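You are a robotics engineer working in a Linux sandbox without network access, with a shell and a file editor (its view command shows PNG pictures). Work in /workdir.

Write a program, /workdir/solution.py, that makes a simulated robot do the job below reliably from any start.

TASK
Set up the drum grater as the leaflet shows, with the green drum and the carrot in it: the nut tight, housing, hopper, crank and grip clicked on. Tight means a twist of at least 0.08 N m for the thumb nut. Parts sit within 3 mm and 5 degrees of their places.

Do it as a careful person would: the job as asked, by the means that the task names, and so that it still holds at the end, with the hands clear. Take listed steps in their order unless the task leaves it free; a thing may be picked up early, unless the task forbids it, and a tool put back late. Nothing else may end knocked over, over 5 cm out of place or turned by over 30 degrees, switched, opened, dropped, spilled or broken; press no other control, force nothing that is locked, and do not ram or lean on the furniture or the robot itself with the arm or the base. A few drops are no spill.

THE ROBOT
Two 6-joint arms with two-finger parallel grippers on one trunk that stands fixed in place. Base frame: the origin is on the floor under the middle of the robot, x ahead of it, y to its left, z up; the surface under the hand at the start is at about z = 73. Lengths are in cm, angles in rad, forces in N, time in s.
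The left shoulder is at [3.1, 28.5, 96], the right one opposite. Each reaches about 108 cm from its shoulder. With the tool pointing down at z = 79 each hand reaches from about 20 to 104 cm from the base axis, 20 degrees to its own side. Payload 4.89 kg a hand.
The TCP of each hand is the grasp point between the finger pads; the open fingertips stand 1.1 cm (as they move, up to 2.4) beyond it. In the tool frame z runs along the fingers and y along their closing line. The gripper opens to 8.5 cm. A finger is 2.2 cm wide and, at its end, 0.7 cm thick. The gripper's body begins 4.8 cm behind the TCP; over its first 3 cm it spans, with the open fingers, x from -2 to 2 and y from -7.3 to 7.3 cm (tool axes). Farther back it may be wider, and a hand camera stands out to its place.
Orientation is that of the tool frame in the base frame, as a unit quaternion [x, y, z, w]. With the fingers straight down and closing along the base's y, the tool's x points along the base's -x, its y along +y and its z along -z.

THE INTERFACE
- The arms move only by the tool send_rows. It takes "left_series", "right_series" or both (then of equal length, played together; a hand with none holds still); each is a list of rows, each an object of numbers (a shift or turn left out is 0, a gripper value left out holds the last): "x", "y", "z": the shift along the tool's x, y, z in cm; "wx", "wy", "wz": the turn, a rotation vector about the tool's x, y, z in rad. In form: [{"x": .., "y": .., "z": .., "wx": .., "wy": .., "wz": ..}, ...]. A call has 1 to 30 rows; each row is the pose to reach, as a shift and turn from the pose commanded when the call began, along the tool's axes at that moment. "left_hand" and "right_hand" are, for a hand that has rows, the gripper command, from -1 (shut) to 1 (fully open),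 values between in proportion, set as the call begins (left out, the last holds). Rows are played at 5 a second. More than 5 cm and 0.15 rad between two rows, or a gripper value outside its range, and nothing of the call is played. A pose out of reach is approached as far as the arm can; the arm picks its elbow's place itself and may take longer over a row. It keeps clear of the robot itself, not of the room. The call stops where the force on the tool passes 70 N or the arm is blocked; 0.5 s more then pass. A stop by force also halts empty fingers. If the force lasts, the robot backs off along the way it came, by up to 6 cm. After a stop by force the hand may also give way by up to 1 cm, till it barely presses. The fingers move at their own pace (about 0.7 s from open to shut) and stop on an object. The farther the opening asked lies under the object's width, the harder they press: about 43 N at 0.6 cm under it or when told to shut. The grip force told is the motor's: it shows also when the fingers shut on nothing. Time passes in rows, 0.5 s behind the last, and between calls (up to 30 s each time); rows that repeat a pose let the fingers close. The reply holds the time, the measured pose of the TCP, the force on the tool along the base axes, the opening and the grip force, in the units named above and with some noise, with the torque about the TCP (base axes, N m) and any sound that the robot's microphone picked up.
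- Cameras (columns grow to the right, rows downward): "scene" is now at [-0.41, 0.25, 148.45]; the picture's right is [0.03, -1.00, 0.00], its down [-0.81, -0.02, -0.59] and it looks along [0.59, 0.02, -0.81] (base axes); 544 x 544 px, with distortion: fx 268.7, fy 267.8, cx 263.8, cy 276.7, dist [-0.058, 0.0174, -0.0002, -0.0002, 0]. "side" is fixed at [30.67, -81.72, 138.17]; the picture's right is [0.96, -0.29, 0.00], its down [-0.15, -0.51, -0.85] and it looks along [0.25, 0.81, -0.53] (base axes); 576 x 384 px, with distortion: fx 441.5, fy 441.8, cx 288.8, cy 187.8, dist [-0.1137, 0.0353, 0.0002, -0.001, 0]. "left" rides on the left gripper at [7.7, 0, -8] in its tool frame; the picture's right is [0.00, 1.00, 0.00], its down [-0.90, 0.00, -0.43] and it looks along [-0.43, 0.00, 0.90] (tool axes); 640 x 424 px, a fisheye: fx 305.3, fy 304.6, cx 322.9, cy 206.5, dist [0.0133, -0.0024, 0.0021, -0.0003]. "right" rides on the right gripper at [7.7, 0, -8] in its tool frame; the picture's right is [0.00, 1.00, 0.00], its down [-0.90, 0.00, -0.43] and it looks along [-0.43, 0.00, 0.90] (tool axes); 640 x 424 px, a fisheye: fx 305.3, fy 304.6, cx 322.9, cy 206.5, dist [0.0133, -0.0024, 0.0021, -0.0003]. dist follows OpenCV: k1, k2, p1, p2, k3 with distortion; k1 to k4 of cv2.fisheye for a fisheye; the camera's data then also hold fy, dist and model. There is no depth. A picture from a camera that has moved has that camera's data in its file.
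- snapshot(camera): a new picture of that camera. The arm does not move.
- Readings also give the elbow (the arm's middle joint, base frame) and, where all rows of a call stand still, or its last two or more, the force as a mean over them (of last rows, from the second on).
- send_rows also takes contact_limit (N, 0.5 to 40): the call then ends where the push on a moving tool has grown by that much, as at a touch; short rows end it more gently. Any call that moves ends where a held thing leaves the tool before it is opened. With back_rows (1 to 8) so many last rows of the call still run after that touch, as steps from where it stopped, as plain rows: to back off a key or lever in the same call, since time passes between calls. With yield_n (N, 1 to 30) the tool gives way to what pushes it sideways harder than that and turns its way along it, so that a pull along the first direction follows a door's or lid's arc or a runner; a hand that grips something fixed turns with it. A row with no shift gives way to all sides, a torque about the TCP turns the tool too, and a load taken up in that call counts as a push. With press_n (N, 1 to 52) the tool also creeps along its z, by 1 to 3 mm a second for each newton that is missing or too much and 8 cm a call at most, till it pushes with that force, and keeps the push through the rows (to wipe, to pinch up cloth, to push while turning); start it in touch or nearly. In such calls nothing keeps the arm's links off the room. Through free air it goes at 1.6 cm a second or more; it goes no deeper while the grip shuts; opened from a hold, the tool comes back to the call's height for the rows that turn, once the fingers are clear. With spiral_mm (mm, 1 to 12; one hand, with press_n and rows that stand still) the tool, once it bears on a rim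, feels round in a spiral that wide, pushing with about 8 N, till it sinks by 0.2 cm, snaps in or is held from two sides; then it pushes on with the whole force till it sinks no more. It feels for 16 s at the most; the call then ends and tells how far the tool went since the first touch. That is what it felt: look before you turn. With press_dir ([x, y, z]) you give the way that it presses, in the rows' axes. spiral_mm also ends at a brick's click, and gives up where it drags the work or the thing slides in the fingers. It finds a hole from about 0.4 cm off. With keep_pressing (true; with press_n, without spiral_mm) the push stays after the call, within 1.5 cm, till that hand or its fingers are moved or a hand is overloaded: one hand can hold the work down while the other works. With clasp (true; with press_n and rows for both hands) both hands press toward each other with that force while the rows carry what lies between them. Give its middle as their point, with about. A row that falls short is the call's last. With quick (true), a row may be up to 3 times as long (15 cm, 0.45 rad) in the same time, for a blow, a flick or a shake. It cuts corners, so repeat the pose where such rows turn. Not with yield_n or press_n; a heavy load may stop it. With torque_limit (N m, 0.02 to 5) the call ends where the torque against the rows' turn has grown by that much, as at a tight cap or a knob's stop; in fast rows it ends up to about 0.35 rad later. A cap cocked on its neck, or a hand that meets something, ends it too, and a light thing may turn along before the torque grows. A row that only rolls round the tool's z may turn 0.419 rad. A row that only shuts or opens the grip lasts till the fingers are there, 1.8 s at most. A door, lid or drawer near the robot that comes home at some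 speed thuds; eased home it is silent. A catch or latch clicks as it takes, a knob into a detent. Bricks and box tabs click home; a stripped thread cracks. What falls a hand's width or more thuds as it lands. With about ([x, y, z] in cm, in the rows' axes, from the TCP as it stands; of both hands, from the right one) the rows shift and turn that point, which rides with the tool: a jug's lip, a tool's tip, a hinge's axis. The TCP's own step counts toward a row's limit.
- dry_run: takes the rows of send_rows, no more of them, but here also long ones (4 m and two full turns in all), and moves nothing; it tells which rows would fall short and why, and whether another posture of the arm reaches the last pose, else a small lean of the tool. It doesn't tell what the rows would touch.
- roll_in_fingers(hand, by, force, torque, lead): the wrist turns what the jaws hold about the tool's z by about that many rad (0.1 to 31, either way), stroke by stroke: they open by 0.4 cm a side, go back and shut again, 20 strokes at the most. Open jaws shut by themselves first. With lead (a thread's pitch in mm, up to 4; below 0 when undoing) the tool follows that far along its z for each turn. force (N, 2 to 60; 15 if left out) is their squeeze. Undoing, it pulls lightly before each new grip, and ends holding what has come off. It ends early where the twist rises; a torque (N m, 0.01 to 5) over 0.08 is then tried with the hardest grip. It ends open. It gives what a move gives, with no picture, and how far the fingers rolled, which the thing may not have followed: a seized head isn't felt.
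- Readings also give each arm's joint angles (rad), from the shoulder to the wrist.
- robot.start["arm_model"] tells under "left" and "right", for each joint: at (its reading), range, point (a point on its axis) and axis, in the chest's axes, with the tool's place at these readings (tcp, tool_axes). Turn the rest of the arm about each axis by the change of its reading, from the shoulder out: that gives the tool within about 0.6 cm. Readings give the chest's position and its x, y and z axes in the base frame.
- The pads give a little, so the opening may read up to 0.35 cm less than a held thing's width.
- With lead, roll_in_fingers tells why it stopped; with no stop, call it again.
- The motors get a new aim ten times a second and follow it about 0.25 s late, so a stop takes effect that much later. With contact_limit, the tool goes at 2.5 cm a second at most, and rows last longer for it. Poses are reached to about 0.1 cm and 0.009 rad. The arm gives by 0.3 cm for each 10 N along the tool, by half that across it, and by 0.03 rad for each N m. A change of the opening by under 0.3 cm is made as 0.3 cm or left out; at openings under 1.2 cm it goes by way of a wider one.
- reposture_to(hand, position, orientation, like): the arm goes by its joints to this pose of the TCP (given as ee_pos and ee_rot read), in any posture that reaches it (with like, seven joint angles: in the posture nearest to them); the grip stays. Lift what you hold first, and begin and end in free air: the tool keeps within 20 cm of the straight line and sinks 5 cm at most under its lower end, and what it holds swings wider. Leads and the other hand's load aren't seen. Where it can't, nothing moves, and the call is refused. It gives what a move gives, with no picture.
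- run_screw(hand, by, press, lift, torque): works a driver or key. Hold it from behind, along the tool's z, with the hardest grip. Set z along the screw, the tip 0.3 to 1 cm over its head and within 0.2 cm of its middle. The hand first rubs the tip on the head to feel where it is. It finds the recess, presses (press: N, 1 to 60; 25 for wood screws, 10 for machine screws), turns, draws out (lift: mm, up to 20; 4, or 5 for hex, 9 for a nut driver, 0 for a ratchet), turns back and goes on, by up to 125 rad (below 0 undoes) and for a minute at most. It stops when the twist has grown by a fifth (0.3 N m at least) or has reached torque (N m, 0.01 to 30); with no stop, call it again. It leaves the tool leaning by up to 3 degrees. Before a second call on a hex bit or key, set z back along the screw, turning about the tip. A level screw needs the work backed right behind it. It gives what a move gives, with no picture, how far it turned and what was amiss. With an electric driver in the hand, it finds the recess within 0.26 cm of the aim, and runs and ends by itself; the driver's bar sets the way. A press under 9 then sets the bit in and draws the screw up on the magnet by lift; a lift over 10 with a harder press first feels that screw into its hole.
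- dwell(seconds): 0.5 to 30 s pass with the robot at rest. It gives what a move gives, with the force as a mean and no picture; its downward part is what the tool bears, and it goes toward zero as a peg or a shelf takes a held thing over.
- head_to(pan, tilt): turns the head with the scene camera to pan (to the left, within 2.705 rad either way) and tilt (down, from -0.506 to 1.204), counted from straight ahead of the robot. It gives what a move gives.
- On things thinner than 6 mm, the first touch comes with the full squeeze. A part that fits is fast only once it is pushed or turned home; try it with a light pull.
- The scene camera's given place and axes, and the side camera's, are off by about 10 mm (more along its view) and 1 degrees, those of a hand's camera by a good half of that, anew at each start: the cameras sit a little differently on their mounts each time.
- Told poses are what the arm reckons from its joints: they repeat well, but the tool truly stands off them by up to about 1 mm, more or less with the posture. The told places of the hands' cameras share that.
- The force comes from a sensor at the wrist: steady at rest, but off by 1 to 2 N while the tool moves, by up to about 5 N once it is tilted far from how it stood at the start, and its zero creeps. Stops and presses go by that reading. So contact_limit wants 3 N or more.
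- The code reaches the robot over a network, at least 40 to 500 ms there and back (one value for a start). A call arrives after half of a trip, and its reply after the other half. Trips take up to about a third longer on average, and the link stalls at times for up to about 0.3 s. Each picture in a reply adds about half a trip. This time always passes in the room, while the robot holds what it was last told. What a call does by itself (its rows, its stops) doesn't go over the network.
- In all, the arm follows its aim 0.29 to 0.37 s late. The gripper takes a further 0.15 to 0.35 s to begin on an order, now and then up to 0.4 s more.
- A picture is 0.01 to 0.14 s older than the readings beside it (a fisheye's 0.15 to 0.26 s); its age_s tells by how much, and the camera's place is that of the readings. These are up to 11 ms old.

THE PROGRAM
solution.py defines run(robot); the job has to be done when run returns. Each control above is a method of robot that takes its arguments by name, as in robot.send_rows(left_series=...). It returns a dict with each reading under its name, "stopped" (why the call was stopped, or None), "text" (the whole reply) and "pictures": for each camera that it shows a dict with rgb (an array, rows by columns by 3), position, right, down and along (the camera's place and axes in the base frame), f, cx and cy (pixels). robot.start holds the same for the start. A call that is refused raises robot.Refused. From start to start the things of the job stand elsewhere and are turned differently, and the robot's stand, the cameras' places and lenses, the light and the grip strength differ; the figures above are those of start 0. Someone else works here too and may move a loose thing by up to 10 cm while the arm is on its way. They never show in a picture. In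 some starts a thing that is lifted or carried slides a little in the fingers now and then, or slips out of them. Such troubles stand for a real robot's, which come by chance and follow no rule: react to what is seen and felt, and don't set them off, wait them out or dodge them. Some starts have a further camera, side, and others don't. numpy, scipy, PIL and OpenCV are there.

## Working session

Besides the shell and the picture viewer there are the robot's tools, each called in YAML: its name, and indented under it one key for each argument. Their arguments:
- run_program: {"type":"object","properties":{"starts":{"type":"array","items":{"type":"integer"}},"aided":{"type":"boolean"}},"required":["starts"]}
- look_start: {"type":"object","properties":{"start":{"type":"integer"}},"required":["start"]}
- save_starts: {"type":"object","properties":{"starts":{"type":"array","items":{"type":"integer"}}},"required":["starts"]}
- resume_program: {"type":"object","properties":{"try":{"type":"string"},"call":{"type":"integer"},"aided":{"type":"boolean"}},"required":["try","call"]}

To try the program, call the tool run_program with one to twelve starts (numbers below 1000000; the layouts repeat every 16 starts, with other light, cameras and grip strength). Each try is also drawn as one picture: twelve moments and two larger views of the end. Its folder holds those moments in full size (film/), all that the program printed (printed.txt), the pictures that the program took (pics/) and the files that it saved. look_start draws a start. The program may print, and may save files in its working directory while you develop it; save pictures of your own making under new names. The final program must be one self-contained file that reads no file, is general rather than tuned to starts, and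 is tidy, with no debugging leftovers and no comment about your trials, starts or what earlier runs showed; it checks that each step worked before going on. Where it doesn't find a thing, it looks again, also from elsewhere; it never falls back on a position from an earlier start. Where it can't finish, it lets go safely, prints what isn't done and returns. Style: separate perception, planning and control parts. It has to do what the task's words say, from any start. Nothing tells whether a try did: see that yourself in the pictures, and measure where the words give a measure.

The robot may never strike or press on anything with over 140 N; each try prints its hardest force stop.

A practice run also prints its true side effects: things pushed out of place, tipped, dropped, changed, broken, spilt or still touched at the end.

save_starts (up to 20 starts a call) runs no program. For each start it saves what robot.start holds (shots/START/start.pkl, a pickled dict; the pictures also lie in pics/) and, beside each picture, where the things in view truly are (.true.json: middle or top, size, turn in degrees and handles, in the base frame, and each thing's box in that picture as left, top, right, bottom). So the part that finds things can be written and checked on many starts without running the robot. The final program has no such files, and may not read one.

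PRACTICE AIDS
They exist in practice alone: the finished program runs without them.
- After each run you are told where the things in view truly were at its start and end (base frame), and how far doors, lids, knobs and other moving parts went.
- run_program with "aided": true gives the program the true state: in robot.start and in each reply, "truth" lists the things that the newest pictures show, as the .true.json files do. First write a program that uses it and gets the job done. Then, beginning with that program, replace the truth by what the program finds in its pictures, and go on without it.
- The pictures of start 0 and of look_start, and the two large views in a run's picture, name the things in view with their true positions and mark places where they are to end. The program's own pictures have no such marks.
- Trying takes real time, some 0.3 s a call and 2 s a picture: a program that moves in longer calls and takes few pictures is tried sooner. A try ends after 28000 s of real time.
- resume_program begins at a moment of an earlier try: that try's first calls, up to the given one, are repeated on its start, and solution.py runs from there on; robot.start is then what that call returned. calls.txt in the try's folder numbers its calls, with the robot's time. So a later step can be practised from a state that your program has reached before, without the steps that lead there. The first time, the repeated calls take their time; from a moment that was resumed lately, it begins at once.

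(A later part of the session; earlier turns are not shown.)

```bash
cd /workdir; cat src/10_solid.py src/20_view.py src/24_fit.py
```

```text
# ---------------------------------------------------------------- shapes

class Solid:
    """A turned or four-sided body, given by its outline around its own z axis.

    The outline lists (radius, z) or (half x, half y, z), anticlockwise: outward along the
    bottom, up the outside, and inward along the top. It has one colour, or one for each stretch."""

    def __init__(self, outline, colour, at=None, sides=32):
        rows = np.array(outline, float)
        if rows.shape[1] == 2:
            a = np.arange(sides) * 2 * np.pi / sides
            ring = np.column_stack([np.cos(a), np.sin(a)]) * (1 + (np.pi / sides) ** 2 / 3)
            rows = rows[:, [0, 0, 1]]
        else:
            ring = np.array([[1, -1], [1, 1], [-1, 1], [-1, -1]], float)
        corners = np.zeros((len(rows), len(ring), 3))
        corners[..., :2] = rows[:, None, :2] * ring
        corners[..., 2] = rows[:, None, 2]
        self.corners = corners if at is None else carry(at, corners)
        self.closed = np.array_equal(rows[0], rows[-1])
        self.colour = colour
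        ahead = np.roll(self.corners, -1, axis=1)
        self.quads = np.stack([self.corners[:-1], ahead[:-1], ahead[1:], self.corners[1:]], axis=2)
        normals = np.cross(self.quads[:, :, 2] - self.quads[:, :, 0], self.quads[:, :, 3] - self.quads[:, :, 1])
        self.normals = normals / np.linalg.norm(normals, axis=2, keepdims=True)

    def moved(self, T):
        solid = copy.copy(self)
        solid.corners, solid.quads, solid.normals = carry(T, self.corners), carry(T, self.quads), self.normals @ T[:3, :3].T
        return solid

    def edges(self):
        """Both ends of every edge and the normals of the two faces that meet in it."""
        quads, normals = self.quads, self.normals
        first = 0 if self.closed else 1
        below = np.roll(normals, 1, axis=0)
        around = np.stack([quads[:, :, 0], quads[:, :, 1], normals, below], axis=2)[first:]
        upward = np.stack([quads[:, :, 0], quads[:, :, 3], normals, np.roll(normals, 1, axis=1)], axis=2)
        upward = upward[np.linalg.norm(upward[:, :, 2] - upward[:, :, 3], axis=2) > 1e-6]
        return np.concatenate([around.reshape(-1, 4, 3), upward])


def skin_points(quads, spacing):
    """Points all over some four-cornered faces, about a spacing apart."""
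    points = []
    for a, b, c, d in quads:
        u, v = (np.linspace(0, 1, 2 + int(max(np.linalg.norm(p), np.linalg.norm(q)) / spacing))[:, None]
                for p, q in ((b - a, c - d), (d - a, c - b)))
        points.append(((a + u * (b - a)) * (1 - v[:, None]) + (d + u * (c - d)) * v[:, None]).reshape(-1, 3))
    points = np.concatenate(points)
    return points[np.unique(np.round(points / spacing), axis=0, return_index=True)[1]]


class Shape:
    """Solids joined into one part, with points along its edges and over its surface."""

    def __init__(self, solids, spacing=0.3, folds=1):
        self.solids, self.folds = solids, folds
        quads = np.concatenate([s.quads.reshape(-1, 4, 3) for s in solids])
        normals = np.concatenate([s.normals.reshape(-1, 3) for s in solids])
        colours = np.concatenate([np.resize(s.colour, len(s.normals)).repeat(s.normals.shape[1]) for s in solids])
        self.quads, self.quad_normals = quads, normals
        self.corners = np.unique(quads.reshape(-1, 3).round(3), axis=0)
        self.centre = (self.corners.min(0) + self.corners.max(0)) / 2
        self.radius = float(np.linalg.norm(self.corners - self.centre, axis=1).max())
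        self._sample_edges(np.concatenate([s.edges() for s in solids]), spacing)
        self._sample_faces(quads, normals, colours)
        self.skin = skin_points(quads, max(0.35, spacing))
        self._sketches = {}

    def _sample_edges(self, edges, spacing):
        lengths = np.linalg.norm(edges[:, 1] - edges[:, 0], axis=1)
        counts = np.maximum(1, np.round(lengths / spacing)).astype(int)
        index = np.repeat(np.arange(len(edges)), counts)
        share = (np.concatenate([np.arange(n) for n in counts]) + 0.5) / counts[index]
        edges = edges[index]
        self.edge_points = edges[:, 0] + share[:, None] * (edges[:, 1] - edges[:, 0])
        self.edge_ways = (edges[:, 1] - edges[:, 0]) / np.maximum(lengths[index, None], 1e-9)
        self.edge_faces = edges[:, 2:]
        self.edge_lengths = lengths[index] / counts[index] / spacing
        self.edge_sharp = np.sum(edges[:, 2] * edges[:, 3], axis=1) < np.cos(40 * DEG)

    def _sample_faces(self, quads, normals, colours, count=400):
        area = np.linalg.norm(np.cross(quads[:, 2] - quads[:, 0], quads[:, 3] - quads[:, 1]), axis=1)
        random = np.random.default_rng(0)
        index = random.choice(len(quads), count, p=area / area.sum())
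        u, v = random.uniform(0.1, 0.9, (2, count, 1))
        q = quads[index]
        self.face_points = (q[:, 0] * (1 - u) + q[:, 1] * u) * (1 - v) + (q[:, 3] * (1 - u) + q[:, 2] * u) * v
        self.face_normals, self.face_colours = normals[index], colours[index]

    def hides(self, eye, points, margin=0.12):
        """Which points lie behind this shape as seen from the eye, all in the shape's frame."""
        quads = (self.quads - eye).astype(np.float32)
        depth = np.sum(quads[:, 0] * self.quad_normals, axis=1)
        quads, normals, depth = quads[depth < 0], self.quad_normals[depth < 0], depth[depth < 0]
        rays = points - eye
        far = np.linalg.norm(rays, axis=1)
        rays = (rays / far[:, None]).astype(np.float32)
        walls = np.cross(quads, np.roll(quads, -1, axis=1))
        walls /= np.maximum(np.linalg.norm(walls, axis=2, keepdims=True), 1e-9)
        inside = (rays @ walls.transpose(1, 2, 0)).max(axis=0) < 1e-6
        ray, quad = np.nonzero(inside)
        slope = np.sum(rays[ray] * normals[quad], axis=1)
        before = (slope * far[ray] - depth[quad] < -0.01) & (slope * (far[ray] - margin) < depth[quad])
        hidden = np.zeros(len(points), bool)
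        hidden[ray[before]] = True
        return hidden

    def seen_edges(self, eye):
        """The edge points that show from the eye, and how much each of them counts."""
        facing = np.einsum('ijk,ik->ij', self.edge_faces, eye - self.edge_points) > 0
        outline = facing[:, 0] != facing[:, 1]
        index = np.nonzero(outline | (self.edge_sharp & facing[:, 0]))[0]
        index = index[~self.hides(eye, self.edge_points[index])]
        return index, np.where(outline[index], 1.0, 0.5) * self.edge_lengths[index]

    def seen_faces(self, eye):
        rays = eye - self.face_points
        facing = np.sum(self.face_normals * rays, axis=1) > 0.25 * np.linalg.norm(rays, axis=1)
        index = np.nonzero(facing)[0]
        return index[~self.hides(eye, self.face_points[index])]

    def sketch(self, direction):
        """A fixed number of edge points and of coloured face points that show from one of DIRECTIONS."""
        if direction not in self._sketches:
            eye = self.centre + DIRECTIONS[direction] * max(22, 3 * self.radius)
            edges, weights = self.seen_edges(eye)
            edges = edges[np.searchsorted(np.cumsum(weights), (np.arange(56) + 0.5) / 56 * weights.sum())]
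            faces = self.seen_faces(eye)
            coloured = faces[self.face_colours[faces] != ANY]
            self._sketches[direction] = edges, np.resize(coloured if len(coloured) else faces, 20)
        return self._sketches[direction]


def sphere(count):
    """Directions spread evenly over all sides."""
    z = 1 - (2 * np.arange(count) + 1) / count
    a = np.arange(count) * np.pi * (3 - np.sqrt(5))
    return np.column_stack([np.sqrt(1 - z * z) * np.cos(a), np.sqrt(1 - z * z) * np.sin(a), z])


DIRECTIONS = sphere(300)


# ---------------------------------------------------------------- perception

MOUNT = pose(axes([-0.4295, 0, 0.9031], Y), [7.695, 0, -7.93])   # a hand's camera in its tool frame


class Mount:
    """Where a camera truly sits, relative to the place that is told for it."""

    def __init__(self):
        self.error = np.eye(4)


class View:
    """One picture, with the geometry of its camera."""

    def __init__(self, picture, mount, gap=None):
        self.rgb = np.asarray(picture['rgb'], np.uint8)
        self.told = pose(axes(picture['along'], np.asarray(picture['right'], float)), picture['position'])
        self.mount = mount
        self.focal = np.array([picture['f'], picture.get('fy', picture['f'])], float)
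        self.middle = np.array([picture['cx'], picture['cy']], float)
        self.dist = np.concatenate([np.ravel(picture.get('dist', [])), np.zeros(5)])
        self.fisheye = picture.get('model') == 'fisheye'
        self.smooth = cv2.GaussianBlur(self.rgb.astype(np.float32), (0, 0), 0.7)
        self.usable = np.zeros(self.rgb.shape[:2], np.uint8)
        self.usable[3:-3, 3:-3] = 1
        self.white = np.ones(3, np.float32) * np.percentile(self.smooth.mean(axis=2), 75)
        self._edge_maps, self._colour_maps = {}, None
        if gap is not None:
            self._mask_gripper(gap)

    def _mask_gripper(self, gap):
        rows, columns = np.indices(self.usable.shape)
        covered = (np.hypot(columns - self.middle[0], rows - self.middle[1]) > 1.06 * self.focal[0]).astype(np.uint8)
        lattice = np.array(list(itertools.product((-1, 0, 1), repeat=3)), float)
        to_camera = inverse(MOUNT @ self.mount.error)
        for T, size in gripper_boxes(gap)[:9]:
            outline = cv2.convexHull(np.round(self.pixels(carry(to_camera @ T, lattice * size))).astype(np.int32))
            cv2.fillConvexPoly(covered, outline, 1)
        self.usable[cv2.dilate(covered, np.ones((5, 5), np.uint8)) > 0] = 0

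    @property
    def camera(self):
        return self.told @ self.mount.error

    @property
    def tool(self):
        return self.told @ inverse(MOUNT)

    def pixels(self, local):
        """Where points given in the camera's frame show; those behind it fall far outside."""
        k = self.dist
        depth = np.maximum(local[..., 2:], 1e-3)
        flat = local[..., :2] / depth
        r2 = np.minimum(np.sum(flat * flat, axis=-1, keepdims=True), 1e6 if self.fisheye else 3.0)
        if self.fisheye:
            r = np.sqrt(r2) + 1e-9
            a = np.arctan(r)
            a2 = a * a
            flat = flat * (a / r * (1 + a2 * (k[0] + a2 * (k[1] + a2 * (k[2] + a2 * k[3])))))
        else:
            flat = flat * (1 + r2 * (k[0] + r2 * (k[1] + r2 * k[4])))
        return flat * self.focal + self.middle

    def project(self, points):
        return self.pixels(carry(inverse(self.camera), points))

    def shows(self, pixels):
        height, width = self.usable.shape
        columns = np.clip(np.round(pixels[..., 0]), 0, width - 1).astype(int)
        rows = np.clip(np.round(pixels[..., 1]), 0, height - 1).astype(int)
        return self.usable[rows, columns] > 0

    def steps(self, pixels, normals, reach):
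        """How strongly the colour changes along each normal, in half-pixel steps."""
        offsets = np.arange(-reach - 0.5, reach + 0.75, 0.5)
        along = normals[:, ::-1] * [1, -1]
        lines = pixels[:, None] + offsets[None, :, None] * normals[:, None]
        profile = 0
        for side in (-1.2, 0, 1.2):
            where = (lines + side * along[:, None]).astype(np.float32)
            profile = profile + cv2.remap(self.smooth, where, None, cv2.INTER_LINEAR, borderMode=cv2.BORDER_REPLICATE)
        return offsets[1:-1], np.linalg.norm(profile[:, 2:] - profile[:, :-2], axis=2) / 3

    def balance(self, points):
        """Takes the colour of the grey board, seen at these points, for white."""
        pixels = self.project(points)
        pixels = np.round(pixels[self.shows(pixels)]).astype(int)
        colours = self.smooth[pixels[:, 1], pixels[:, 0]]
        colours = colours[(np.ptp(colours, axis=1) < 0.35 * colours.max(axis=1)) & (colours.max(axis=1) > 50)]
        if len(colours) >= 12:
            self.white, self._colour_maps = np.median(colours, axis=0), None

    def colour_maps(self):
        """For each colour of the parts, how well each pixel has it (0 to 1)."""
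        if self._colour_maps is None:
            hue, saturation, value = cv2.split(cv2.cvtColor((self.smooth / self.white).astype(np.float32), cv2.COLOR_RGB2HSV))
            hue = (hue + 60) % 360 - 60

            def band(x, *corners):
                return np.interp(x, corners, (0, 1, 1, 0)).astype(np.float32)

            lit = band(value, 0.08, 0.16, 9, 10)
            self._colour_maps = np.stack([
                band(hue, -25, -15, 9, 15) * band(saturation, 0.25, 0.42, 2, 3) * lit,
                band(hue, 75, 95, 165, 185) * band(saturation, 0.15, 0.3, 2, 3) * lit,
                band(hue, 33, 40, 60, 70) * band(saturation, 0.5, 0.65, 2, 3) * lit,
                band(hue, 8, 14, 36, 44) * band(saturation, 0.55, 0.7, 2, 3) * lit,
                band(value, -2, -1, 0.42, 0.62) * band(saturation * value, -2, -1, 0.09, 0.16),
                band(hue, 12, 20, 42, 52) * band(saturation, 0.2, 0.32, 0.7, 0.82) * lit,
                band(saturation, -2, -1, 0.22, 0.34) * band(value, 0.25, 0.42, 9, 10),
                band(hue, 2, 9, 40, 48) * band(saturation, 0.25, 0.38, 2, 3) * lit,
                np.ones_like(hue)])
        return self._colour_maps

    def edge_maps(self, spread):
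        """For eight directions, how clearly an edge of that direction runs within some pixels."""
        if spread not in self._edge_maps:
            image = cv2.GaussianBlur(self.smooth, (0, 0), 0.6)
            gx, gy = (cv2.Sobel(image, cv2.CV_32F, *order, scale=1 / 8) for order in ((1, 0), (0, 1)))
            xx, xy, yy = (cv2.GaussianBlur(np.sum(a * b, axis=2), (0, 0), 0.7) for a, b in ((gx, gx), (gx, gy), (gy, gy)))
            energy = xx + yy
            window = np.ones((2 * spread + 1,) * 2, np.uint8)
            maps = []
            for a in np.arange(8) * np.pi / 8:
                aligned = np.maximum(0, -((xx - yy) * np.cos(2 * a) + 2 * xy * np.sin(2 * a)) / (energy + 1e-6))
                found = cv2.dilate((aligned ** 2 * energy / (energy + 6.0 ** 2) * self.usable).astype(np.float32), window)
                found = cv2.blur(found, (spread | 1,) * 2)
                clutter = cv2.blur(found, (8 * spread + 9,) * 2)
                maps.append(np.where(self.usable > 0, np.clip(found - 0.6 * clutter, 0, 1), 0.2))
            self._edge_maps[spread] = (np.stack(maps) * 255).astype(np.uint8)
        return self._edge_maps[spread]


class Trace:
    """The edges of a shape at a pose in one view, and the picture's edges near them."""

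    def __init__(self, shape, T, view, reach, blockers=()):
        camera = view.camera
        self.index, self.weights = shape.seen_edges(carry(inverse(T), camera[:3, 3]))
        self.points = carry(T, shape.edge_points[self.index])
        keep = view.shows(view.project(self.points))
        for other, where in blockers:
            back = inverse(where)
            keep[keep] = ~other.hides(carry(back, camera[:3, 3]), carry(back, self.points[keep]))
        self.share = self.weights[keep].sum() / max(self.weights.sum(), 1e-9)
        self.index, self.weights, self.points = self.index[keep], self.weights[keep], self.points[keep]
        self.local = carry(inverse(camera), self.points)
        self.pixels = view.pixels(self.local)
        motion = np.stack([view.pixels(self.local + 1e-3 * d) - self.pixels for d in (X, Y, Z)], axis=2) / 1e-3
        ways = shape.edge_ways[self.index] @ (camera[:3, :3].T @ T[:3, :3]).T
        tangents = np.einsum('ijk,ik->ij', motion, ways)
        size = np.linalg.norm(tangents, axis=1) + 1e-9
        self.normals = tangents[:, ::-1] * [1, -1] / size[:, None]
        self.weights = self.weights * np.minimum(1, size / np.linalg.norm(motion[:, 0], axis=1))
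        self.slopes = np.einsum('ij,ijk->ik', self.normals, motion)
        self.gaps = self.strength = np.zeros((len(self.index), 1))
        if len(self.index):
            offsets, steps = view.steps(self.pixels, self.normals, reach)
            before, here, after = steps[:, :-2], steps[:, 1:-1], steps[:, 2:]
            peak = (here >= before) & (here > after)
            self.gaps = offsets[1:-1] + 0.25 * (after - before) / np.maximum(2 * here - before - after, 1e-6) * peak
            self.strength = peak * here ** 2 / (here ** 2 + 8.0 ** 2)

    def match(self, blur):
        """For each point the distance to its likeliest edge in pixels, and how well that fits."""
        fit = self.strength * np.exp(-0.5 * (self.gaps / blur) ** 2)
        best = fit.argmax(axis=1)
        rows = np.arange(len(fit))
        return self.gaps[rows, best], fit[rows, best]


def stiffness(shifts, turns, R=np.eye(3)):
    """The weight of a pose that is known within these spreads along and about the axes of R."""
    W = np.zeros((6, 6))
    W[:3, :3] = R @ np.diag(np.ones(3) / np.square(shifts)) @ R.T
    W[3:, 3:] = R @ np.diag(np.ones(3) / np.square(turns)) @ R.T
    return W


LOOSE = stiffness(3.0, 1.0)
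ROUGH = (10, 8, 6, 5, 4, 3, 3, 2, 2, 1.5, 1.5, 1, 1, 1)   # by how many pixels edges may be off, step by step
COARSE, FINE = (5, 4, 3, 2.5, 2, 1.5, 1.2, 1, 1), (2.5, 2, 1.5, 1.2, 1, 1)


def offset(T, goal, point):
    """The shift of a point of the part, and the turn, that take pose T to the goal."""
    return np.concatenate([carry(goal, point) - carry(T, point), rotation_vector(goal @ inverse(T))])


def refine(shape, T, views, blurs=COARSE, prior=LOOSE, blockers=(), expected=None, calibrate=False, pivot=None):
    """Moves a pose until the shape's edges lie on the edges in the views.

    The prior draws it to the expected pose. With calibrate, the cameras' mounts are fitted too."""
    expected = T if expected is None else expected
    pivot = shape.centre if pivot is None else pivot
    mounts = list({id(v.mount): v.mount for v in views}.values()) if calibrate else []
    size = 6 + 6 * len(mounts)
    for blur in blurs:
        centre = carry(T, pivot)
        H, g = np.zeros((size, size)), np.zeros(size)
        H[:6, :6], g[:6] = prior + stiffness(1.0, 0.3), prior @ offset(T, expected, pivot)
        for i, mount in enumerate(mounts):
            at = slice(6 + 6 * i, 12 + 6 * i)
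            H[at, at] = stiffness((0.35, 0.35, 1.0), 0.008)
            g[at] = H[at, at] @ offset(mount.error, np.eye(4), np.zeros(3))
        for view in views:
            trace = Trace(shape, T, view, int(2.5 * blur + 1), blockers)
            gaps, fit = trace.match(blur)
            slopes = trace.slopes @ view.camera[:3, :3].T
            J = np.zeros((len(gaps), size))
            J[:, :6] = np.hstack([slopes, np.cross(trace.points - centre, slopes)])
            if calibrate:
                first = 6 + 6 * mounts.index(view.mount)
                J[:, first:first + 6] = -np.hstack([trace.slopes, np.cross(trace.local, trace.slopes)])
            weights = trace.weights * fit / (2.5 * blur) ** 2
            H += J.T @ (J * weights[:, None])
            g += J.T @ (weights * gaps)
        step = np.linalg.solve(H, g)
        T = shift(step[:3]) @ turn(step[3:6], centre) @ T
        for i, mount in enumerate(mounts):
            mount.error = mount.error @ shift(step[6 + 6 * i:9 + 6 * i]) @ turn(step[9 + 6 * i:12 + 6 * i])
    return T


def quality(shape, T, views, blockers=()):
    """How well the views bear a pose out, from 0 to about 0.8; a true one gets 0.45 or more."""
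    total, count = 0.0, 0.0
    for view in views:
        trace = Trace(shape, T, view, 3, blockers)
        if trace.share < 0.12:
            continue
        edges = np.average(trace.match(1.0)[1], weights=trace.weights + 1e-9)
        eye = view.camera[:3, 3]
        faces = shape.seen_faces(carry(inverse(T), eye))
        points = carry(T, shape.face_points[faces])
        keep = view.shows(view.project(points))
        for blocker, where in blockers:
            keep[keep] = ~blocker.hides(carry(inverse(where), eye), carry(inverse(where), points[keep]))
        columns, rows = np.round(view.project(points[keep])).astype(int).T
        colours = shape.face_colours[faces[keep]]
        agree = view.colour_maps()[colours, rows, columns][colours != ANY]
        colour = (agree.sum() + 2) / (len(agree) + 2)
        total += trace.share * edges * min(1.0, colour / 0.8)
        count += trace.share
    return total / max(count, min(0.3 * len(views), 0.8), 1e-9)


def best_views(views, point, count):
    """The nearest views that show a point."""
    seen = [v for v in views if v.shows(v.project(point + 1.5 * np.array([X, -X, Y, -Y, 0 * X]))).sum() >= 3]
    return sorted(seen, key=lambda v: np.linalg.norm(v.camera[:3, 3] - point))[:count]


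def search(shape, views, rotations, middles, offsets, step):
    """Scores for the shape in each rotation, with its middle at that one of middles plus each offset."""
    scores = np.zeros((len(rotations), len(offsets)), np.float32)
    middle = middles.mean(axis=0)
    for view in views:
        eye = view.camera[:3, 3]
        towards = np.einsum('kji,kj->ki', rotations, eye - middles)
        sketches = [shape.sketch(d) for d in (towards @ DIRECTIONS.T).argmax(axis=1)]
        edges, faces = (np.array(column) for column in zip(*sketches))

        def seen_at(points):
            return view.project((points - shape.centre) @ rotations.transpose(0, 2, 1) + middles[:, None])

        height, width = view.usable.shape
        moves = np.round(view.project(middle + offsets) - view.project(middle)).astype(np.int32)

        def gather(maps, layers, pixels):
            pixels = np.round(np.clip(pixels, 0, [width - 1, height - 1])).astype(np.int32)
            starts = (layers.astype(np.int32) * height + pixels[..., 1]) * width + pixels[..., 0]
            total = np.zeros(scores.shape, np.float32)
            for column in starts.T:
                total += maps.take(column[:, None] + (moves[:, 1] * width + moves[:, 0]), mode='clip')
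            return total / starts.shape[1]

        pixels = seen_at(shape.edge_points[edges])
        ways = seen_at(shape.edge_points[edges] + 0.01 * shape.edge_ways[edges]) - pixels
        bins = np.round(np.arctan2(ways[..., 1], ways[..., 0]) / (np.pi / 8)).astype(int) % 8
        spread = 0.5 * step * view.focal[0] / np.linalg.norm(eye - middle)
        maps = view.edge_maps(min((1, 2, 4, 7), key=lambda s: abs(s - spread)))
        colour = gather(view.colour_maps(), shape.face_colours[faces], seen_at(shape.face_points[faces]))
        scores += gather(maps, bins, pixels) / 255 * np.minimum(1, 0.1 + colour)
    return scores / len(views)


def grid_step(shape):
    return float(np.clip(0.13 * shape.radius, 0.35, 1.5))


def attitudes(name, anyhow=False):
    """The rotations in which a part may lie: at rest with any heading, or propped up anyhow."""
    shape = SHAPES[name]
    fine = min(1.3 * grid_step(shape) / shape.radius, 20 * DEG)
    ups = RESTS[name]
    if anyhow:
        ups = sphere(int(4 * np.pi / (1.3 * fine) ** 2))
        if shape.folds == ROUND:
            ups = [np.array([np.sin(a), 0, np.cos(a)]) for a in np.linspace(0, np.pi, int(np.pi / fine) + 1)]
        elif shape.folds > 1:
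            ups = ups[np.abs(np.arctan2(ups[:, 1], ups[:, 0])) <= np.pi / shape.folds]
    rotations = []
    for up in ups:
        sweep = 2 * np.pi / (shape.folds if abs(up[2]) > 0.999 else 1)
        level = turn(swing(up, Z) if up[2] > -0.999 else X * np.pi)[:3, :3]
        rotations += [turn(Z * a)[:3, :3] @ level for a in np.arange(0, sweep, fine * (1.3 if anyhow else 1))]
    return np.array(rotations)


def alike(name, A, B, distance, angle):
    """Whether two poses put a part in the same place, apart from turns that leave it looking the same."""
    shape = SHAPES[name]
    if np.linalg.norm(carry(A, shape.centre) - carry(B, shape.centre)) > distance:
        return False
    return apart(A, nearest_twin(name, B, A))[1] < angle


def roll_to(T, like):
    """The turn about its own z axis that brings a pose nearest to another."""
    R = T[:3, :3].T @ like[:3, :3]
    return float(np.arctan2(R[1, 0] - R[0, 1], R[0, 0] + R[1, 1]))


def nearest_twin(name, T, like):
    """Of the poses that look like T, the one that is turned least from another pose."""
    folds, angle = SHAPES[name].folds, roll_to(T, like)
    return T @ turn(Z * (angle if folds == ROUND else np.round(angle * folds / (2 * np.pi)) * 2 * np.pi / folds))


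def candidates(name, views, spots, tile, levels, anyhow=False, count=6):
    """The likeliest poses of a part on square tiles around the spots; levels gives the ground at a spot."""
    shape, rotations = SHAPES[name], attitudes(name, anyhow)
    step = grid_step(shape)
    line = np.arange(-tile / 2, tile / 2, step) + step / 2
    offsets = np.array([(x, y, 0) for x in line for y in line])
    rise = -((shape.corners - shape.centre) @ rotations[:, 2].T).min(axis=0)
    colour = shape.face_colours.min()
    found = []
    for spot in spots:
        heights = levels(spot)
        near = best_views(views, np.array([*spot, heights[0] + np.median(rise)]), 3)
        if not near or not worth_searching(near[0], colour, np.array([*spot, heights[0] + 1]), tile + shape.radius):
            continue
        for height in heights + ([heights[0] + RESTING_ON[name]] if name in RESTING_ON else []):
            middles = np.column_stack([np.tile(spot, (len(rise), 1)), height + rise])
            scores = search(shape, near, rotations, middles, offsets, step)
            for k in np.argsort(-scores.max(axis=1))[:4]:
                middle = middles[k] + offsets[scores[k].argmax()]
                found.append((scores[k].max(), height, pose(rotations[k], middle - rotations[k] @ shape.centre)))
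    kept = []
    for _, height, T in sorted(found, key=lambda f: -f[0])[:30 * count]:
        if len(kept) < count and not any(h == height and alike(name, T, K, 1.0 + step, 28 * DEG) for h, K in kept):
            kept.append((height, T))
    return [T for _, T in kept]


def worth_searching(view, colour, point, size):
    """Whether anything of this colour shows around a point."""
    column, row = view.project(point)
    reach = 0.7 * size * view.focal[0] / np.linalg.norm(view.camera[:3, 3] - point)
    patch = view.colour_maps()[colour, max(0, int(row - reach)):max(0, int(row + reach)) + 1,
                               max(0, int(column - reach)):max(0, int(column + reach)) + 1]
    return patch.sum() > 12


def settle(name, guesses, views, blockers=(), prior=LOOSE):
    """Refines each guess; gives (quality, pose), the best first."""
    shape, results = SHAPES[name], []
    for T in guesses:
        near = best_views(views, carry(T, shape.centre), 4)
        around = in_the_way(blockers, near, carry(T, shape.centre), shape.radius)
        T = refine(shape, T, near, COARSE, prior, around)
        results.append((quality(shape, T, near, around), T))
    return sorted(results, key=lambda r: -r[0])


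def in_the_way(blockers, views, point, radius):
    """The blockers that come near a line of sight to a point."""
    def near(shape, T, eye):
        centre = carry(T, shape.centre)
        share = np.clip((centre - eye) @ (point - eye) / np.sum((point - eye) ** 2), 0, 1)
        return np.linalg.norm(eye + share * (point - eye) - centre) < shape.radius + radius

    return [(shape, T) for shape, T in blockers if any(near(shape, T, v.camera[:3, 3]) for v in views)]


def board_points(board):
    grid = np.array(list(itertools.product(np.linspace(-0.95, 0.95, 30), np.linspace(-0.9, 0.9, 14), (0,))))
    return carry(board, grid * [*BOARD_HALF, 0] + [*BOARD_MIDDLE, 0])
```

```bash
cd /workdir; cat src/40_kin.py src/42_world.py src/44_grasp.py
```

```text
# ---------------------------------------------------------------- planning

HANDS = ('left', 'right')


def other(hand):
    return HANDS[hand == 'left']


class Arm:
    """The kinematics of one six-joint arm. The left arm is the right one's mirror image."""

    def __init__(self, start, hand):
        model = start['arm_model'][hand]
        used = [0, 1, 3, 4, 5, 6]
        self.mirror = np.array([1.0, 1.0 if hand == 'right' else -1.0, 1.0])
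        points = np.array(model['point'])[used] * self.mirror
        across = np.array([-np.sin(model['at'][0]), np.cos(model['at'][0]), 0])
        self.base = points[0] + np.array(start['chest position']) * self.mirror
        self.upper, self.fore = (np.linalg.norm(np.cross(points[i + 1] - points[i], across)) for i in (1, 2))
        self.aside = (points[4] - points[0]) @ across
        tcp, tool_z = np.array(model['tcp']) * self.mirror, np.array(model['tool_axes'][2]) * self.mirror
        self.hand = (tcp - points[4]) @ tool_z
        self.wrist = np.linalg.norm(tcp - self.hand * tool_z - points[4])
        self.low, self.high = np.array(model['range'])[used].T
        self.high[4] = 2.5   # bent farther, the hand may meet the forearm

    def forward(self, q):
        """For rows of joint angles, the tool's poses and the points where the links meet."""
        q = np.atleast_2d(q)
        c, s = np.cos(q[:, 0]), np.sin(q[:, 0])
        ahead, across = np.column_stack([c, s, 0 * c]), np.column_stack([-s, c, 0 * c])

        def leaning(angle):
            return ahead * np.sin(angle)[:, None] + Z * np.cos(angle)[:, None]

        elbow = self.base + self.upper * leaning(q[:, 1])
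        end = elbow + self.fore * leaning(q[:, 1] + q[:, 2])
        link = leaning(q[:, 1] + q[:, 2] - q[:, 3] + np.pi / 2)
        first = end + self.aside * across
        second = first + self.wrist * link
        z = across * np.cos(q[:, 4:5]) + np.cross(across, link) * np.sin(q[:, 4:5])
        x = -link * np.cos(q[:, 5:6]) - np.cross(z, link) * np.sin(q[:, 5:6])
        T = np.zeros((len(q), 4, 4))
        T[:, :3, 0], T[:, :3, 2], T[:, :3, 3] = x * self.mirror, z * self.mirror, (second + self.hand * z) * self.mirror
        T[:, :3, 1], T[:, 3, 3] = np.cross(T[:, :3, 2], T[:, :3, 0]), 1
        return T, np.stack([self.base + 0 * elbow, elbow, end, first, second], axis=1) * self.mirror

    def solve(self, T, wrist=1):
        """Joint angles for tool poses, with the wrist bent either way (1 or -1); NaN if out of reach."""
        T = np.reshape(T, (-1, 4, 4))
        x, z = T[:, :3, 0] * self.mirror, T[:, :3, 2] * self.mirror
        second = T[:, :3, 3] * self.mirror - self.hand * z - self.base
        with np.errstate(invalid='ignore', divide='ignore'):
            pan = np.arctan2(second[:, 1], second[:, 0]) - np.arcsin(self.aside / np.hypot(second[:, 0], second[:, 1]))
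            c, s = np.cos(pan), np.sin(pan)
            ahead, across = np.column_stack([c, s, 0 * c]), np.column_stack([-s, c, 0 * c])
            link = np.cross(z, across)
            link *= wrist / np.linalg.norm(link, axis=1, keepdims=True)
            first = second - self.wrist * link
            out, up = np.sum(first * ahead, axis=1), first[:, 2]
            elbow = np.arccos((out ** 2 + up ** 2 - self.upper ** 2 - self.fore ** 2) / (2 * self.upper * self.fore))
            lift = np.arctan2(out, up) - np.arctan2(self.fore * np.sin(elbow), self.upper + self.fore * np.cos(elbow))
            pitch = lift + elbow - np.arctan2(-link[:, 2], np.sum(link * ahead, axis=1))
            pitch = (pitch - self.low[3]) % (2 * np.pi) + self.low[3]
            bend = wrist * np.arccos(np.clip(np.sum(z * across, axis=1), -1, 1))
            roll = np.arctan2(-np.sum(x * np.cross(z, link), axis=1), -np.sum(x * link, axis=1))
            q = np.column_stack([pan, lift, elbow, pitch, bend, roll])
            spare = np.array([0.05, 0.05, 0.2, 0.05, 0.05, 0.05])
            q[~np.all((q > self.low + spare) & (q < self.high - spare), axis=1)] = np.nan
        return q


TABLE_HEIGHT = 73.0
PARKED = {hand: pose(axes(-Z, -X), (42, 44 * side, 106)) for hand, side in zip(HANDS, (1, -1))}


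class World:
    """What is known about where things are."""

    def __init__(self, start):
        self.arms = {hand: Arm(start, hand) for hand in HANDS}
        self.joints, self.tools, self.gaps = {}, {}, {}
        self.held = {hand: None for hand in HANDS}   # (name, the part's pose in the tool frame)
        self.steadying = False                       # whether the left hand holds the drum still in the housing
        self.poses = {}
        self.fitted = ['stand']
        self.balked = []                             # (hand, tool pose) that a hand has failed to reach or to grip at
        self.level = TABLE_HEIGHT + BOARD_THICK
        self.board = None                            # the stand's first pose, which tells where the board lies

    @property
    def stand(self):
        return self.poses['stand']

    def busy(self, hand):
        return bool(self.held[hand]) or hand == 'left' and self.steadying

    def holder(self, name):
        return next((hand for hand, held in self.held.items() if held and held[0] == name), None)

    def posed(self, hold):
        """A copy of the world in which a hand has a hold."""
        world = copy.copy(self)
        world.joints = {**self.joints, hold.hand: self.arms[hold.hand].solve(hold.tool)[0]}
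        world.gaps = {**self.gaps, hold.hand: hold.grasp.width}
        return world

    def off_board(self, points):
        """How far points lie outside the board's outline; below zero on the board."""
        return (np.abs(carry(inverse(self.board), points)[..., :2] - BOARD_MIDDLE) - BOARD_HALF).max(axis=-1)

    def off_plate(self, points):
        """The same for the stand's plate."""
        return (np.abs(carry(inverse(self.stand), points)[..., :2] - PLATE_MIDDLE) - PLATE_HALF).max(axis=-1)

    def ground(self, points):
        """The height of the board, the table or the robot's trunk under points."""
        if self.board is None:
            return np.full(points.shape[:-1], self.level + 10)
        height = self.level - BOARD_THICK * (self.off_board(points) > 0.25)
        return np.where(points[..., 0] < 20, 81.0, height)

    def levels(self, spot, reach):
        """The heights on which a thing within reach of a spot may lie."""
        point = np.array([*spot, self.level])
        outside = self.off_board(point)
        return [self.level + rise for rise, near in ((0, outside < reach), (-BOARD_THICK, outside > -reach),
                                                     (PLATE_TOP, self.off_plate(point) < reach / 2)) if near]

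    def things(self, without=()):
        """(shape, pose) of everything that is not in a hand."""
        return [(SHAPES[name.split(':')[0]], T) for name, T in self.poses.items() if name not in without]

    def vague(self):
        """The things whose form is known only roughly."""
        return [name for name in self.poses if ':' in name or name == 'pot']

    def blockers(self, *names):
        """(shape, pose) of the things whose form is known well enough to tell what they hide of some parts."""
        carried = [(SHAPES[held[0]], self.tools[hand] @ held[1]) for hand, held in self.held.items() if held and held[0] not in names]
        return self.things([*names, *self.vague()]) + carried

    def where(self, name):
        """The pose of a part, whether it lies somewhere or is in a hand."""
        hand = self.holder(name)
        return self.tools[hand] @ self.held[hand][1] if hand else self.poses[name]

    def move(self, name, T):
        """Notes a new pose of a part; what is fitted to it goes along."""
        change = T @ inverse(self.poses[name])
        self.poses[name] = T
        for part in self.fitted[1:]:
            if SEATS[part].base == name:
                self.move(part, change @ self.poses[part])


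def arm_balls(arm, q):
    """The tool's poses, and balls (centres, radii) that cover the arm up to the gripper, for rows of joint angles."""
    T, points = arm.forward(q)
    base, elbow, end, first, second = points.transpose(1, 0, 2)
    across, link = (first - end) / arm.aside, (second - first) / arm.wrist
    z = T[:, :3, 2]
    chains = [(base + 13.8 * across, elbow + 13.8 * across, 7, 6.2), (elbow, end, 9, 5.0),
              (end - 2 * across, first, 5, 4.2), (first - 2 * link, second, 5, 4.1),
              (second - 3.3 * z, second + 11.5 * z, 7, 4.05)]
    centres = np.stack([a + share * (b - a) for a, b, n, _ in chains for share in np.linspace(0, 1, n)], axis=1)
    return T, centres, np.concatenate([np.full(n, r) for _, _, n, r in chains])


def box_distance(points, boxes):
    """How far points in the tool frame are from the nearest of some boxes; below zero inside one."""
    nearest = np.full(len(points), np.inf)
    for T, size in boxes:
        out = np.abs((points - T[:3, 3]) @ T[:3, :3]) - size
        nearest = np.minimum(nearest, np.linalg.norm(np.maximum(out, 0), axis=1) + np.minimum(out.max(axis=1), 0))
    return nearest


@functools.lru_cache(maxsize=None)
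def gripper_corners(gap):
    return np.concatenate([carry(T, BOX_CORNERS * size) for T, size in gripper_boxes(gap)])


@functools.lru_cache(maxsize=None)
def gripper_skin(gap):
    lattice = np.array(list(itertools.product(np.linspace(-1, 1, 3), np.linspace(-1, 1, 3), np.linspace(-1, 1, 5))))
    return np.concatenate([carry(T, lattice * size) for T, size in gripper_boxes(gap)])


class Space:
    """The room that one arm has, with the other arm as it stands or, if that is empty and may make way, parked."""

    FAR = 4.0

    def __init__(self, world, hand, without=(), making_way=False):
        self.world, self.hand, self.arm = world, hand, world.arms[hand]
        second = other(hand)
        held, joints = world.held[second], world.joints[second]
        if making_way and not world.busy(second):
            joints = world.arms[second].solve(PARKED[second])
        (T,), (self.balls,), self.radii = arm_balls(world.arms[second], joints)
        clouds = [carry(where, shape.skin) for shape, where in world.things(without)]
        clouds.append(carry(T, gripper_skin(round(world.gaps[second], 1))))
        if held and held[0] not in without:
            clouds.append(carry(T @ held[1], SHAPES[held[0]].skin))
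        self.points = np.concatenate(clouds)
        self.tree = cKDTree(self.points)

    def clearance(self, q, gap, load=None):
        """The least distance to anything, for rows of joint angles; the arm's links count 1 cm less.

        A load is (name, pose in the tool frame)."""
        q = np.atleast_2d(q)
        room = np.full(len(q), -1.0)
        valid = np.nonzero(~np.isnan(q).any(axis=1))[0]
        if len(valid):
            room[valid] = self._clearance(q[valid], round(gap, 1), load)
        return room

    def _clearance(self, q, gap, load):
        T, centres, radii = arm_balls(self.arm, q)
        boxes, corners = gripper_boxes(gap), gripper_corners(gap)
        if load:
            skin = SHAPES[load[0]].skin
            carried = carry(load[1], skin[::1 + len(skin) // 150])
            corners = np.concatenate([corners, carried])
        corners = corners @ T[:, :3, :3].transpose(0, 2, 1) + T[:, None, :3, 3]
        links = np.minimum(self.tree.query(centres, distance_upper_bound=12)[0], centres[..., 2] - self.world.ground(centres))
        room = np.minimum((corners[..., 2] - self.world.ground(corners)).min(axis=1), (links - radii).min(axis=1) - 1)
        rim = corners[:, ::3]
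        room = np.minimum(room, self._between(centres, radii, self.balls, self.radii) - 2)
        room = np.minimum(room, self._between(rim, 0, self.balls, self.radii) - 1.5)
        room = np.minimum(room, self._between(rim, 0, centres[:, :19], radii[:19]) - 1)
        room = np.minimum(room, self._between(centres[:, 26:], radii[26:], centres[:, :14], radii[:14]) - 1)
        if load:
            room = np.minimum(room, self.tree.query(corners[:, -len(carried):], distance_upper_bound=self.FAR)[0].min(axis=1))
        for i in np.nonzero(room > 0)[0]:
            near = self.points[self.tree.query_ball_point(carry(T[i], -5.0 * Z), 15)]
            near = (near - T[i, :3, 3]) @ T[i, :3, :3]
            near = near[(np.abs(near[:, 1]) < 10) & (near[:, 2] < 5) & (np.abs(near[:, 0]) < np.where(near[:, 2] < -5.4, 12.5, 4.5))]
            room[i] = min(room[i], box_distance(near, boxes).min(initial=2.5))
        return np.minimum(room, 2.5)

    def fingers_blocked(self, tools, gap):
        """A quick test that finds most of the tool poses in which a finger lies in something."""
        cores = np.array(list(itertools.product((-0.72, 0.72), (gap / 2 + 0.38, -gap / 2 - 0.38),
                                                fingertip(gap) - np.array([0.38, 1.4, 3.0]))))
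        cores = cores @ tools[:, :3, :3].transpose(0, 2, 1) + tools[:, None, :3, 3]
        room = np.minimum(self.tree.query(cores, distance_upper_bound=1)[0], cores[..., 2] - self.world.ground(cores))
        return room.min(axis=1) < 0.42

    @staticmethod
    def _between(centres, radii, others, other_radii):
        gaps = np.linalg.norm(centres[:, :, None] - others[..., None, :, :], axis=3) - other_radii
        return (gaps.min(axis=2) - radii).min(axis=1)

    def along(self, ways, gap, load=None):
        """The least clearance along each of several ways (arrays of tool poses), and the joint angles at their starts."""
        ways = np.asarray(ways)
        q = self.arm.solve(ways).reshape(len(ways), -1, 6)
        steady = np.abs(np.diff(q, axis=1)).max(axis=(1, 2), initial=0) < 0.9
        room = np.where(steady & ~np.isnan(q).any(axis=(1, 2)), np.inf, -1.0)
        for i in range(q.shape[1]):
            room[room > 0] = np.minimum(room[room > 0], self.clearance(q[room > 0, i], gap, load))
        return room, q[:, 0]


def strain(q):
    """How awkward postures are: a stretched elbow, a wrist near its singular line or its ends."""
    q = np.atleast_2d(q)
    return (3 * np.maximum(0, 0.7 - q[:, 2]) + 2 * np.maximum(0, 0.35 - np.abs(np.sin(q[:, 4])))
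            + 0.6 * np.maximum(0, np.abs(q[:, 5]) - 2.2) + 0.3 * np.maximum(0, np.abs(q[:, 3] - 1.8) - 1.4))


def tightness(room):
    """The cost of moving with so little clearance."""
    return np.interp(room, (0.05, 0.2, 0.6), (2.0, 0.6, 0))


def joint_line(arm, a, b, fineness=1.0):
    """Joint angles from a (left out) to b, spaced as the arm's rows may be."""
    count = max(1, int(np.ceil(np.abs(b - a).max() / 0.16 * fineness)))
    while True:
        q = a + np.linspace(0, 1, count + 1)[:, None] * (b - a)
        T = arm.forward(q)[0]
        steps = np.array([apart(A, B) for A, B in zip(T, T[1:])]).max(axis=0) / [4.4, 0.135] * fineness
        if steps.max() <= 1:
            return q[1:]
        count = max(count + 1, int(count * steps.max()))


def plan_path(space, start, goal, gap, load, margin):
    """Postures that lead from start to goal (straight lines in joint space between them), or None."""
    arm = space.arm
    ends = space.clearance([start, goal], gap, load)
    end_points = arm.forward([start, goal])[0][:, :3, 3]

    def free(a, b):
        q = joint_line(arm, a, b, 2.5)
        away = np.linalg.norm(arm.forward(q)[0][:, None, :3, 3] - end_points, axis=2)
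        needed = np.minimum(margin, (ends - 0.1 + 0.2 * away).min(axis=1))
        return all((space.clearance(q[k::3], gap, load) >= needed[k::3]).all() for k in range(min(3, len(q))))

    def ways_out(q):
        T = arm.forward(q)[0][0]
        out = [arm.solve(shift(0, 0, up) @ T @ shift(0, 0, -back))[0]
               for up, back in ((6, 0), (0, 6), (12, 0), (8, 7), (20, 0))]
        return [q] + [o for o in out if not np.isnan(o).any() and free(q, o)]

    if free(start, goal):
        return [goal]
    firsts, lasts = ways_out(start), ways_out(goal)
    pairs = sorted(itertools.product(firsts, lasts), key=lambda p: np.linalg.norm(np.diff([start, *p, goal], axis=0), axis=1).sum())
    for a, b in pairs[1:]:
        if free(a, b):
            return [a, b, goal]
    chain = grow_trees(arm, [[start, q] for q in firsts], [[goal, q] for q in lasts], free)
    path = []
    while chain and len(chain) > 1:
        chain = chain[next((k for k in range(len(chain) - 1, 1, -1) if free(chain[0], chain[k])), 1):]
        path.append(chain[0])
    return path or None


def grow_trees(arm, forward, backward, free):
    """Grows chains of postures from both ends by random free steps until two meet; gives the joined chain, or None."""
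    random, trees = np.random.default_rng(0), (forward, backward)
    weights = np.array([1, 1, 0.8, 0.4, 0.4, 0.25])
    start, goal = forward[0][0], backward[0][0]

    def nearest(tree, q):
        return min(tree, key=lambda chain: np.linalg.norm(weights * (chain[-1] - q)))

    for n, spread in enumerate(np.linspace(0.1, 0.5, 900)):
        aim = start + random.uniform() * (goal - start) + random.normal(0, spread, 6) / np.sqrt(weights)
        aim[1] -= 0.5 * spread
        chain = nearest(trees[n % 2], aim)
        q = chain[-1] + (aim - chain[-1]) * min(1, 0.35 / np.linalg.norm(weights * (aim - chain[-1])))
        if q[4] > 0.25 and np.allclose(arm.solve(arm.forward(q)[0])[0], q, atol=1e-3) and free(chain[-1], q):
            trees[n % 2].append(chain + [q])
            meeting = nearest(trees[1 - n % 2], q)
            if free(q, meeting[-1]):
                return (chain + [q] + meeting[::-1])[::-1 if n % 2 else 1]
    return None


def roomiest_way(space, tool, gap, load):
    """The pose a few cm from a cramped one that the tool best moves straight to."""
    ways = np.array([[shift(d * direction) @ tool for d in (1, 2, 3, 4)] for direction in sphere(50) if direction[2] > -0.1])
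    room = space.clearance(space.arm.solve(ways), gap, load).reshape(len(ways), -1)
    return ways[room.sum(axis=1).argmax(), -1]


def lifting_way(world, name):
    """The direction in which a loose part is taken off its place: straight up, unless something hangs over it."""
    skin = carry(world.poses[name], SHAPES[name].skin)
    tree = cKDTree(np.concatenate([carry(T, shape.skin) for shape, T in world.things([name])]))

    def cost(way):
        room = tree.query(skin[::1 + len(skin) // 400] + np.arange(1, 4.5, 0.5)[:, None, None] * way, distance_upper_bound=1)[0].min()
        return tightness(room - 0.1) + 0.5 * (1 - way[2])

    return min([Z] + [-slanted(heading * DEG, slant * DEG) for slant in (30, 55, 75) for heading in range(0, 360, 45)], key=cost)


def camera_at(point, direction, distance, roll=0.0):
    """The tool pose whose camera looks at a point along a direction, with the tool as upright as it can be."""
    along = unit(direction)
    heading = along - Z * along[2]
    camera = pose(axes(along, np.cross(unit(heading) + Z, along)), point - along * distance)
    return camera @ turn(Z * roll) @ inverse(MOUNT)


def slanted(heading, slant):
    """The downward direction that leans by a slant toward a heading."""
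    return np.array([np.cos(heading) * np.sin(slant), np.sin(heading) * np.sin(slant), -np.cos(slant)])


class Grasp:
    """A way to hold a part: the tool's pose in the part's frame, and the part's width between the pads."""

    def __init__(self, tool, width, tilt, cost):
        self.tool, self.width, self.tilt, self.cost = tool, width, tilt, cost

    def opening(self, slack):
        return min(WIDEST, self.width + slack)

    def resembles(self, grasp):
        return self.width == grasp.width and angle_between(self.tool[:3, 2], grasp.tool[:3, 2]) < 20 * DEG


def pinches(point, closing, approach, width, tilts, depths, cost=0.0, sides=(0.0,)):
    """Grasps at a point, tilted about the closing line, with the fingertips some depth past the point."""
    closing, grasps = unit(closing), []
    for tilt, depth, side, flip in itertools.product(tilts, depths, sides, (1, -1)):
        z = turn(closing * tilt * DEG)[:3, :3] @ unit(approach)
        x = np.cross(closing, z)
        tcp = np.array(point) - z * (fingertip(width) - depth) + x * side * np.sign(tilt)
        if tilt or not side:
            grasps.append(Grasp(pose(axes(z, x * flip), tcp), width, abs(tilt),
                                cost + 0.6 * (1 - depth / depths[0]) + 0.5 * abs(side)))
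    return grasps


@functools.lru_cache(maxsize=None)
def grasps_of(name):
    """The grasps of a part, up to turns that leave it the same, in which only the pads touch it."""
    every, half = range(-165, 181, 15), range(-90, 91, 15)
    wall = unit([0.36, 0, 0.93])
    grasps = {
        'bowl': lambda: (pinches([4.02, 0, 3.15], np.cross(Y, wall), -wall, 0.4, (0, 15, -15, 30, -30), (0.9,))
                         + pinches([0, 0, 0.9], Y, Z, 7.0, (0, 15, -15), (0.5,), 3.0)),
        'housing': lambda: ([g for c in (X, Y) for z in (6.4, 5.0) for g in
                             pinches([0, 0, z], c, -Z, 3.96, range(-135, 136, 15), (1.3, 0.7), 0.2 * (6.4 - z))]
                            + pinches([0.48, 0, -4.2], X, Z, 3.66, range(-120, 121, 15), (0.8,), 1.0)
                            + [g for c in (Y, Z) for x in (-3.3, 3.65) for g in
                               pinches([x, 0, 0], c, -X * np.sign(x), 6.04, range(-90, 91, 30), (1.0,), 1.0)]),
        'drum': lambda: [g for a in np.arange(-45, 45, 7.5) * DEG for c in [np.array([-np.sin(a), np.cos(a), 0])] for g in (
            pinches([0, 0, -0.2], c, np.cross(c, Z), 5.76, (0,), (1.3,))
            + pinches([0, 0, 0.45], c, Z, 5.76, (0, 30, -30, 60, -60), (0.45,), 0.8, (0, 0.6, -0.6))
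            + pinches([0, 0, 4.5], c, np.cross(c, Z), 5.18, (0, 30, -30), (1.0,), 1.0))],
        'bush': lambda: (pinches([0, 0, 1.3], Y, -Z, 3.18, every, (0.26,), 0, (0, 0.7, -0.7))
                         + pinches([0, 0, 1.2], Y, -Z, 3.18, every, (0.7,), 0.3)
                         + pinches([0, 0, 0.35], Y, Z, 2.3, (0, 15, -15), (0.3,), 0.5)
                         + pinches([0, 0, 0.8], Z, -X, 1.59, (0,), (0.9,), 1.0)),
        'crank': lambda: (pinches([0, 0, 0.65], Y, -Z, 1.96, every, (0.42, 0.2), 0, (0, 0.7, -0.7))
                          + pinches([3.4, 0, 0.35], Y, -Z, 0.98, every, (0.2,), 1.5)
                          + pinches([3.4, 0, 0.35], Z, -Y, 0.7, every, (0.4,), 1.5)),
        'nut': lambda: (pinches([0, 0, 0.7], Y, -Z, 2.84, every, (0.4, 0.2), 0, (0, 0.7, -0.7))
                        + pinches([0, 0, 0.87], Z, -X, 1.75, (0,), (0.9,), 1.0)),
        'grip': lambda: pinches([0, 0, 2.0], Y, -Z, 2.14, every, (0.7, 0.35)),
        'hopper': lambda: (pinches([0, 0, 3.4], Y, -Z, 5.8, every, (1.2, 0.7))
                           + pinches([0, 0, 0.6], Y, Z, 4.68, range(-60, 61, 15), (0.5,), 0.5)
                           + pinches([0, 2.58, 3.0], unit([0, 0.956, -0.293]), [0, -0.293, -0.956], 0.35, (0, 20, -20), (0.7,), 1.5)),
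        'carrot': lambda: (pinches([0, 0, 2.9], Y, -Z, 2.86, half, (0.6,))
                           + pinches([0, 0, 1.8], Y, -Z, 2.86, every, (0.9, 0.5), 0.5)),
        'pusher': lambda: (pinches([0, 0, 5.3], Y, -Z, 3.18, half, (0.9, 0.5))
                           + [g for c in (Y, X + Y) for g in pinches([0, 0, 7.5], c, -Z, 2.64, (0,), (0.8,), 0.3)]
                           + pinches([0, 0, 3.3], Y, -Z, 3.18, every, (0.9,), 0.5)),
    }[name]()
    skin = SHAPES[name].skin

    def only_pads(g):
        local = carry(inverse(g.tool), skin)
        return (box_distance(local, gripper_boxes(round(g.width, 1))[4:]).min() > 0.15
                and box_distance(local, gripper_boxes(round(g.opening(1.0), 1))).min() > 0.05)

    return [g for g in grasps if only_pads(g)]


def pushes_on(name):
    """Grasps that make a part click on without trusting to friction.

    The fingers' ends stand just short of its hub or across two corners of its rim; the grip is squeezed together with the crank."""
    return {
        'housing': lambda: pinches([0, 0, 8.24], X + Y, -Z, 3.3, (0,), (-0.4,)) + pinches([0, 0, 8.24], X - Y, -Z, 3.3, (0,), (-0.4,)),
        'hopper': lambda: pinches([0, 0, 3.57], X + Y, -Z, 5.9, (0,), (-0.4,)),
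        'crank': lambda: [g for tilt in (15, 30, 45, 60) for c in (Y, X + Y, X - Y, X) for g in
                          pinches([0, 0, 1.19], c, -Z, 1.25, (tilt, -tilt), (-0.5,), tilt / 60, (1.1,))],
        'grip': lambda: pinches([0, 0, 1.43], Z, -X, 4.3, (0,), (0.9,)),
    }[name]()


def twins(name):
    folds = SHAPES[name].folds
    return np.array([turn(Z * 2 * np.pi * k / folds) for k in range(folds)])
```

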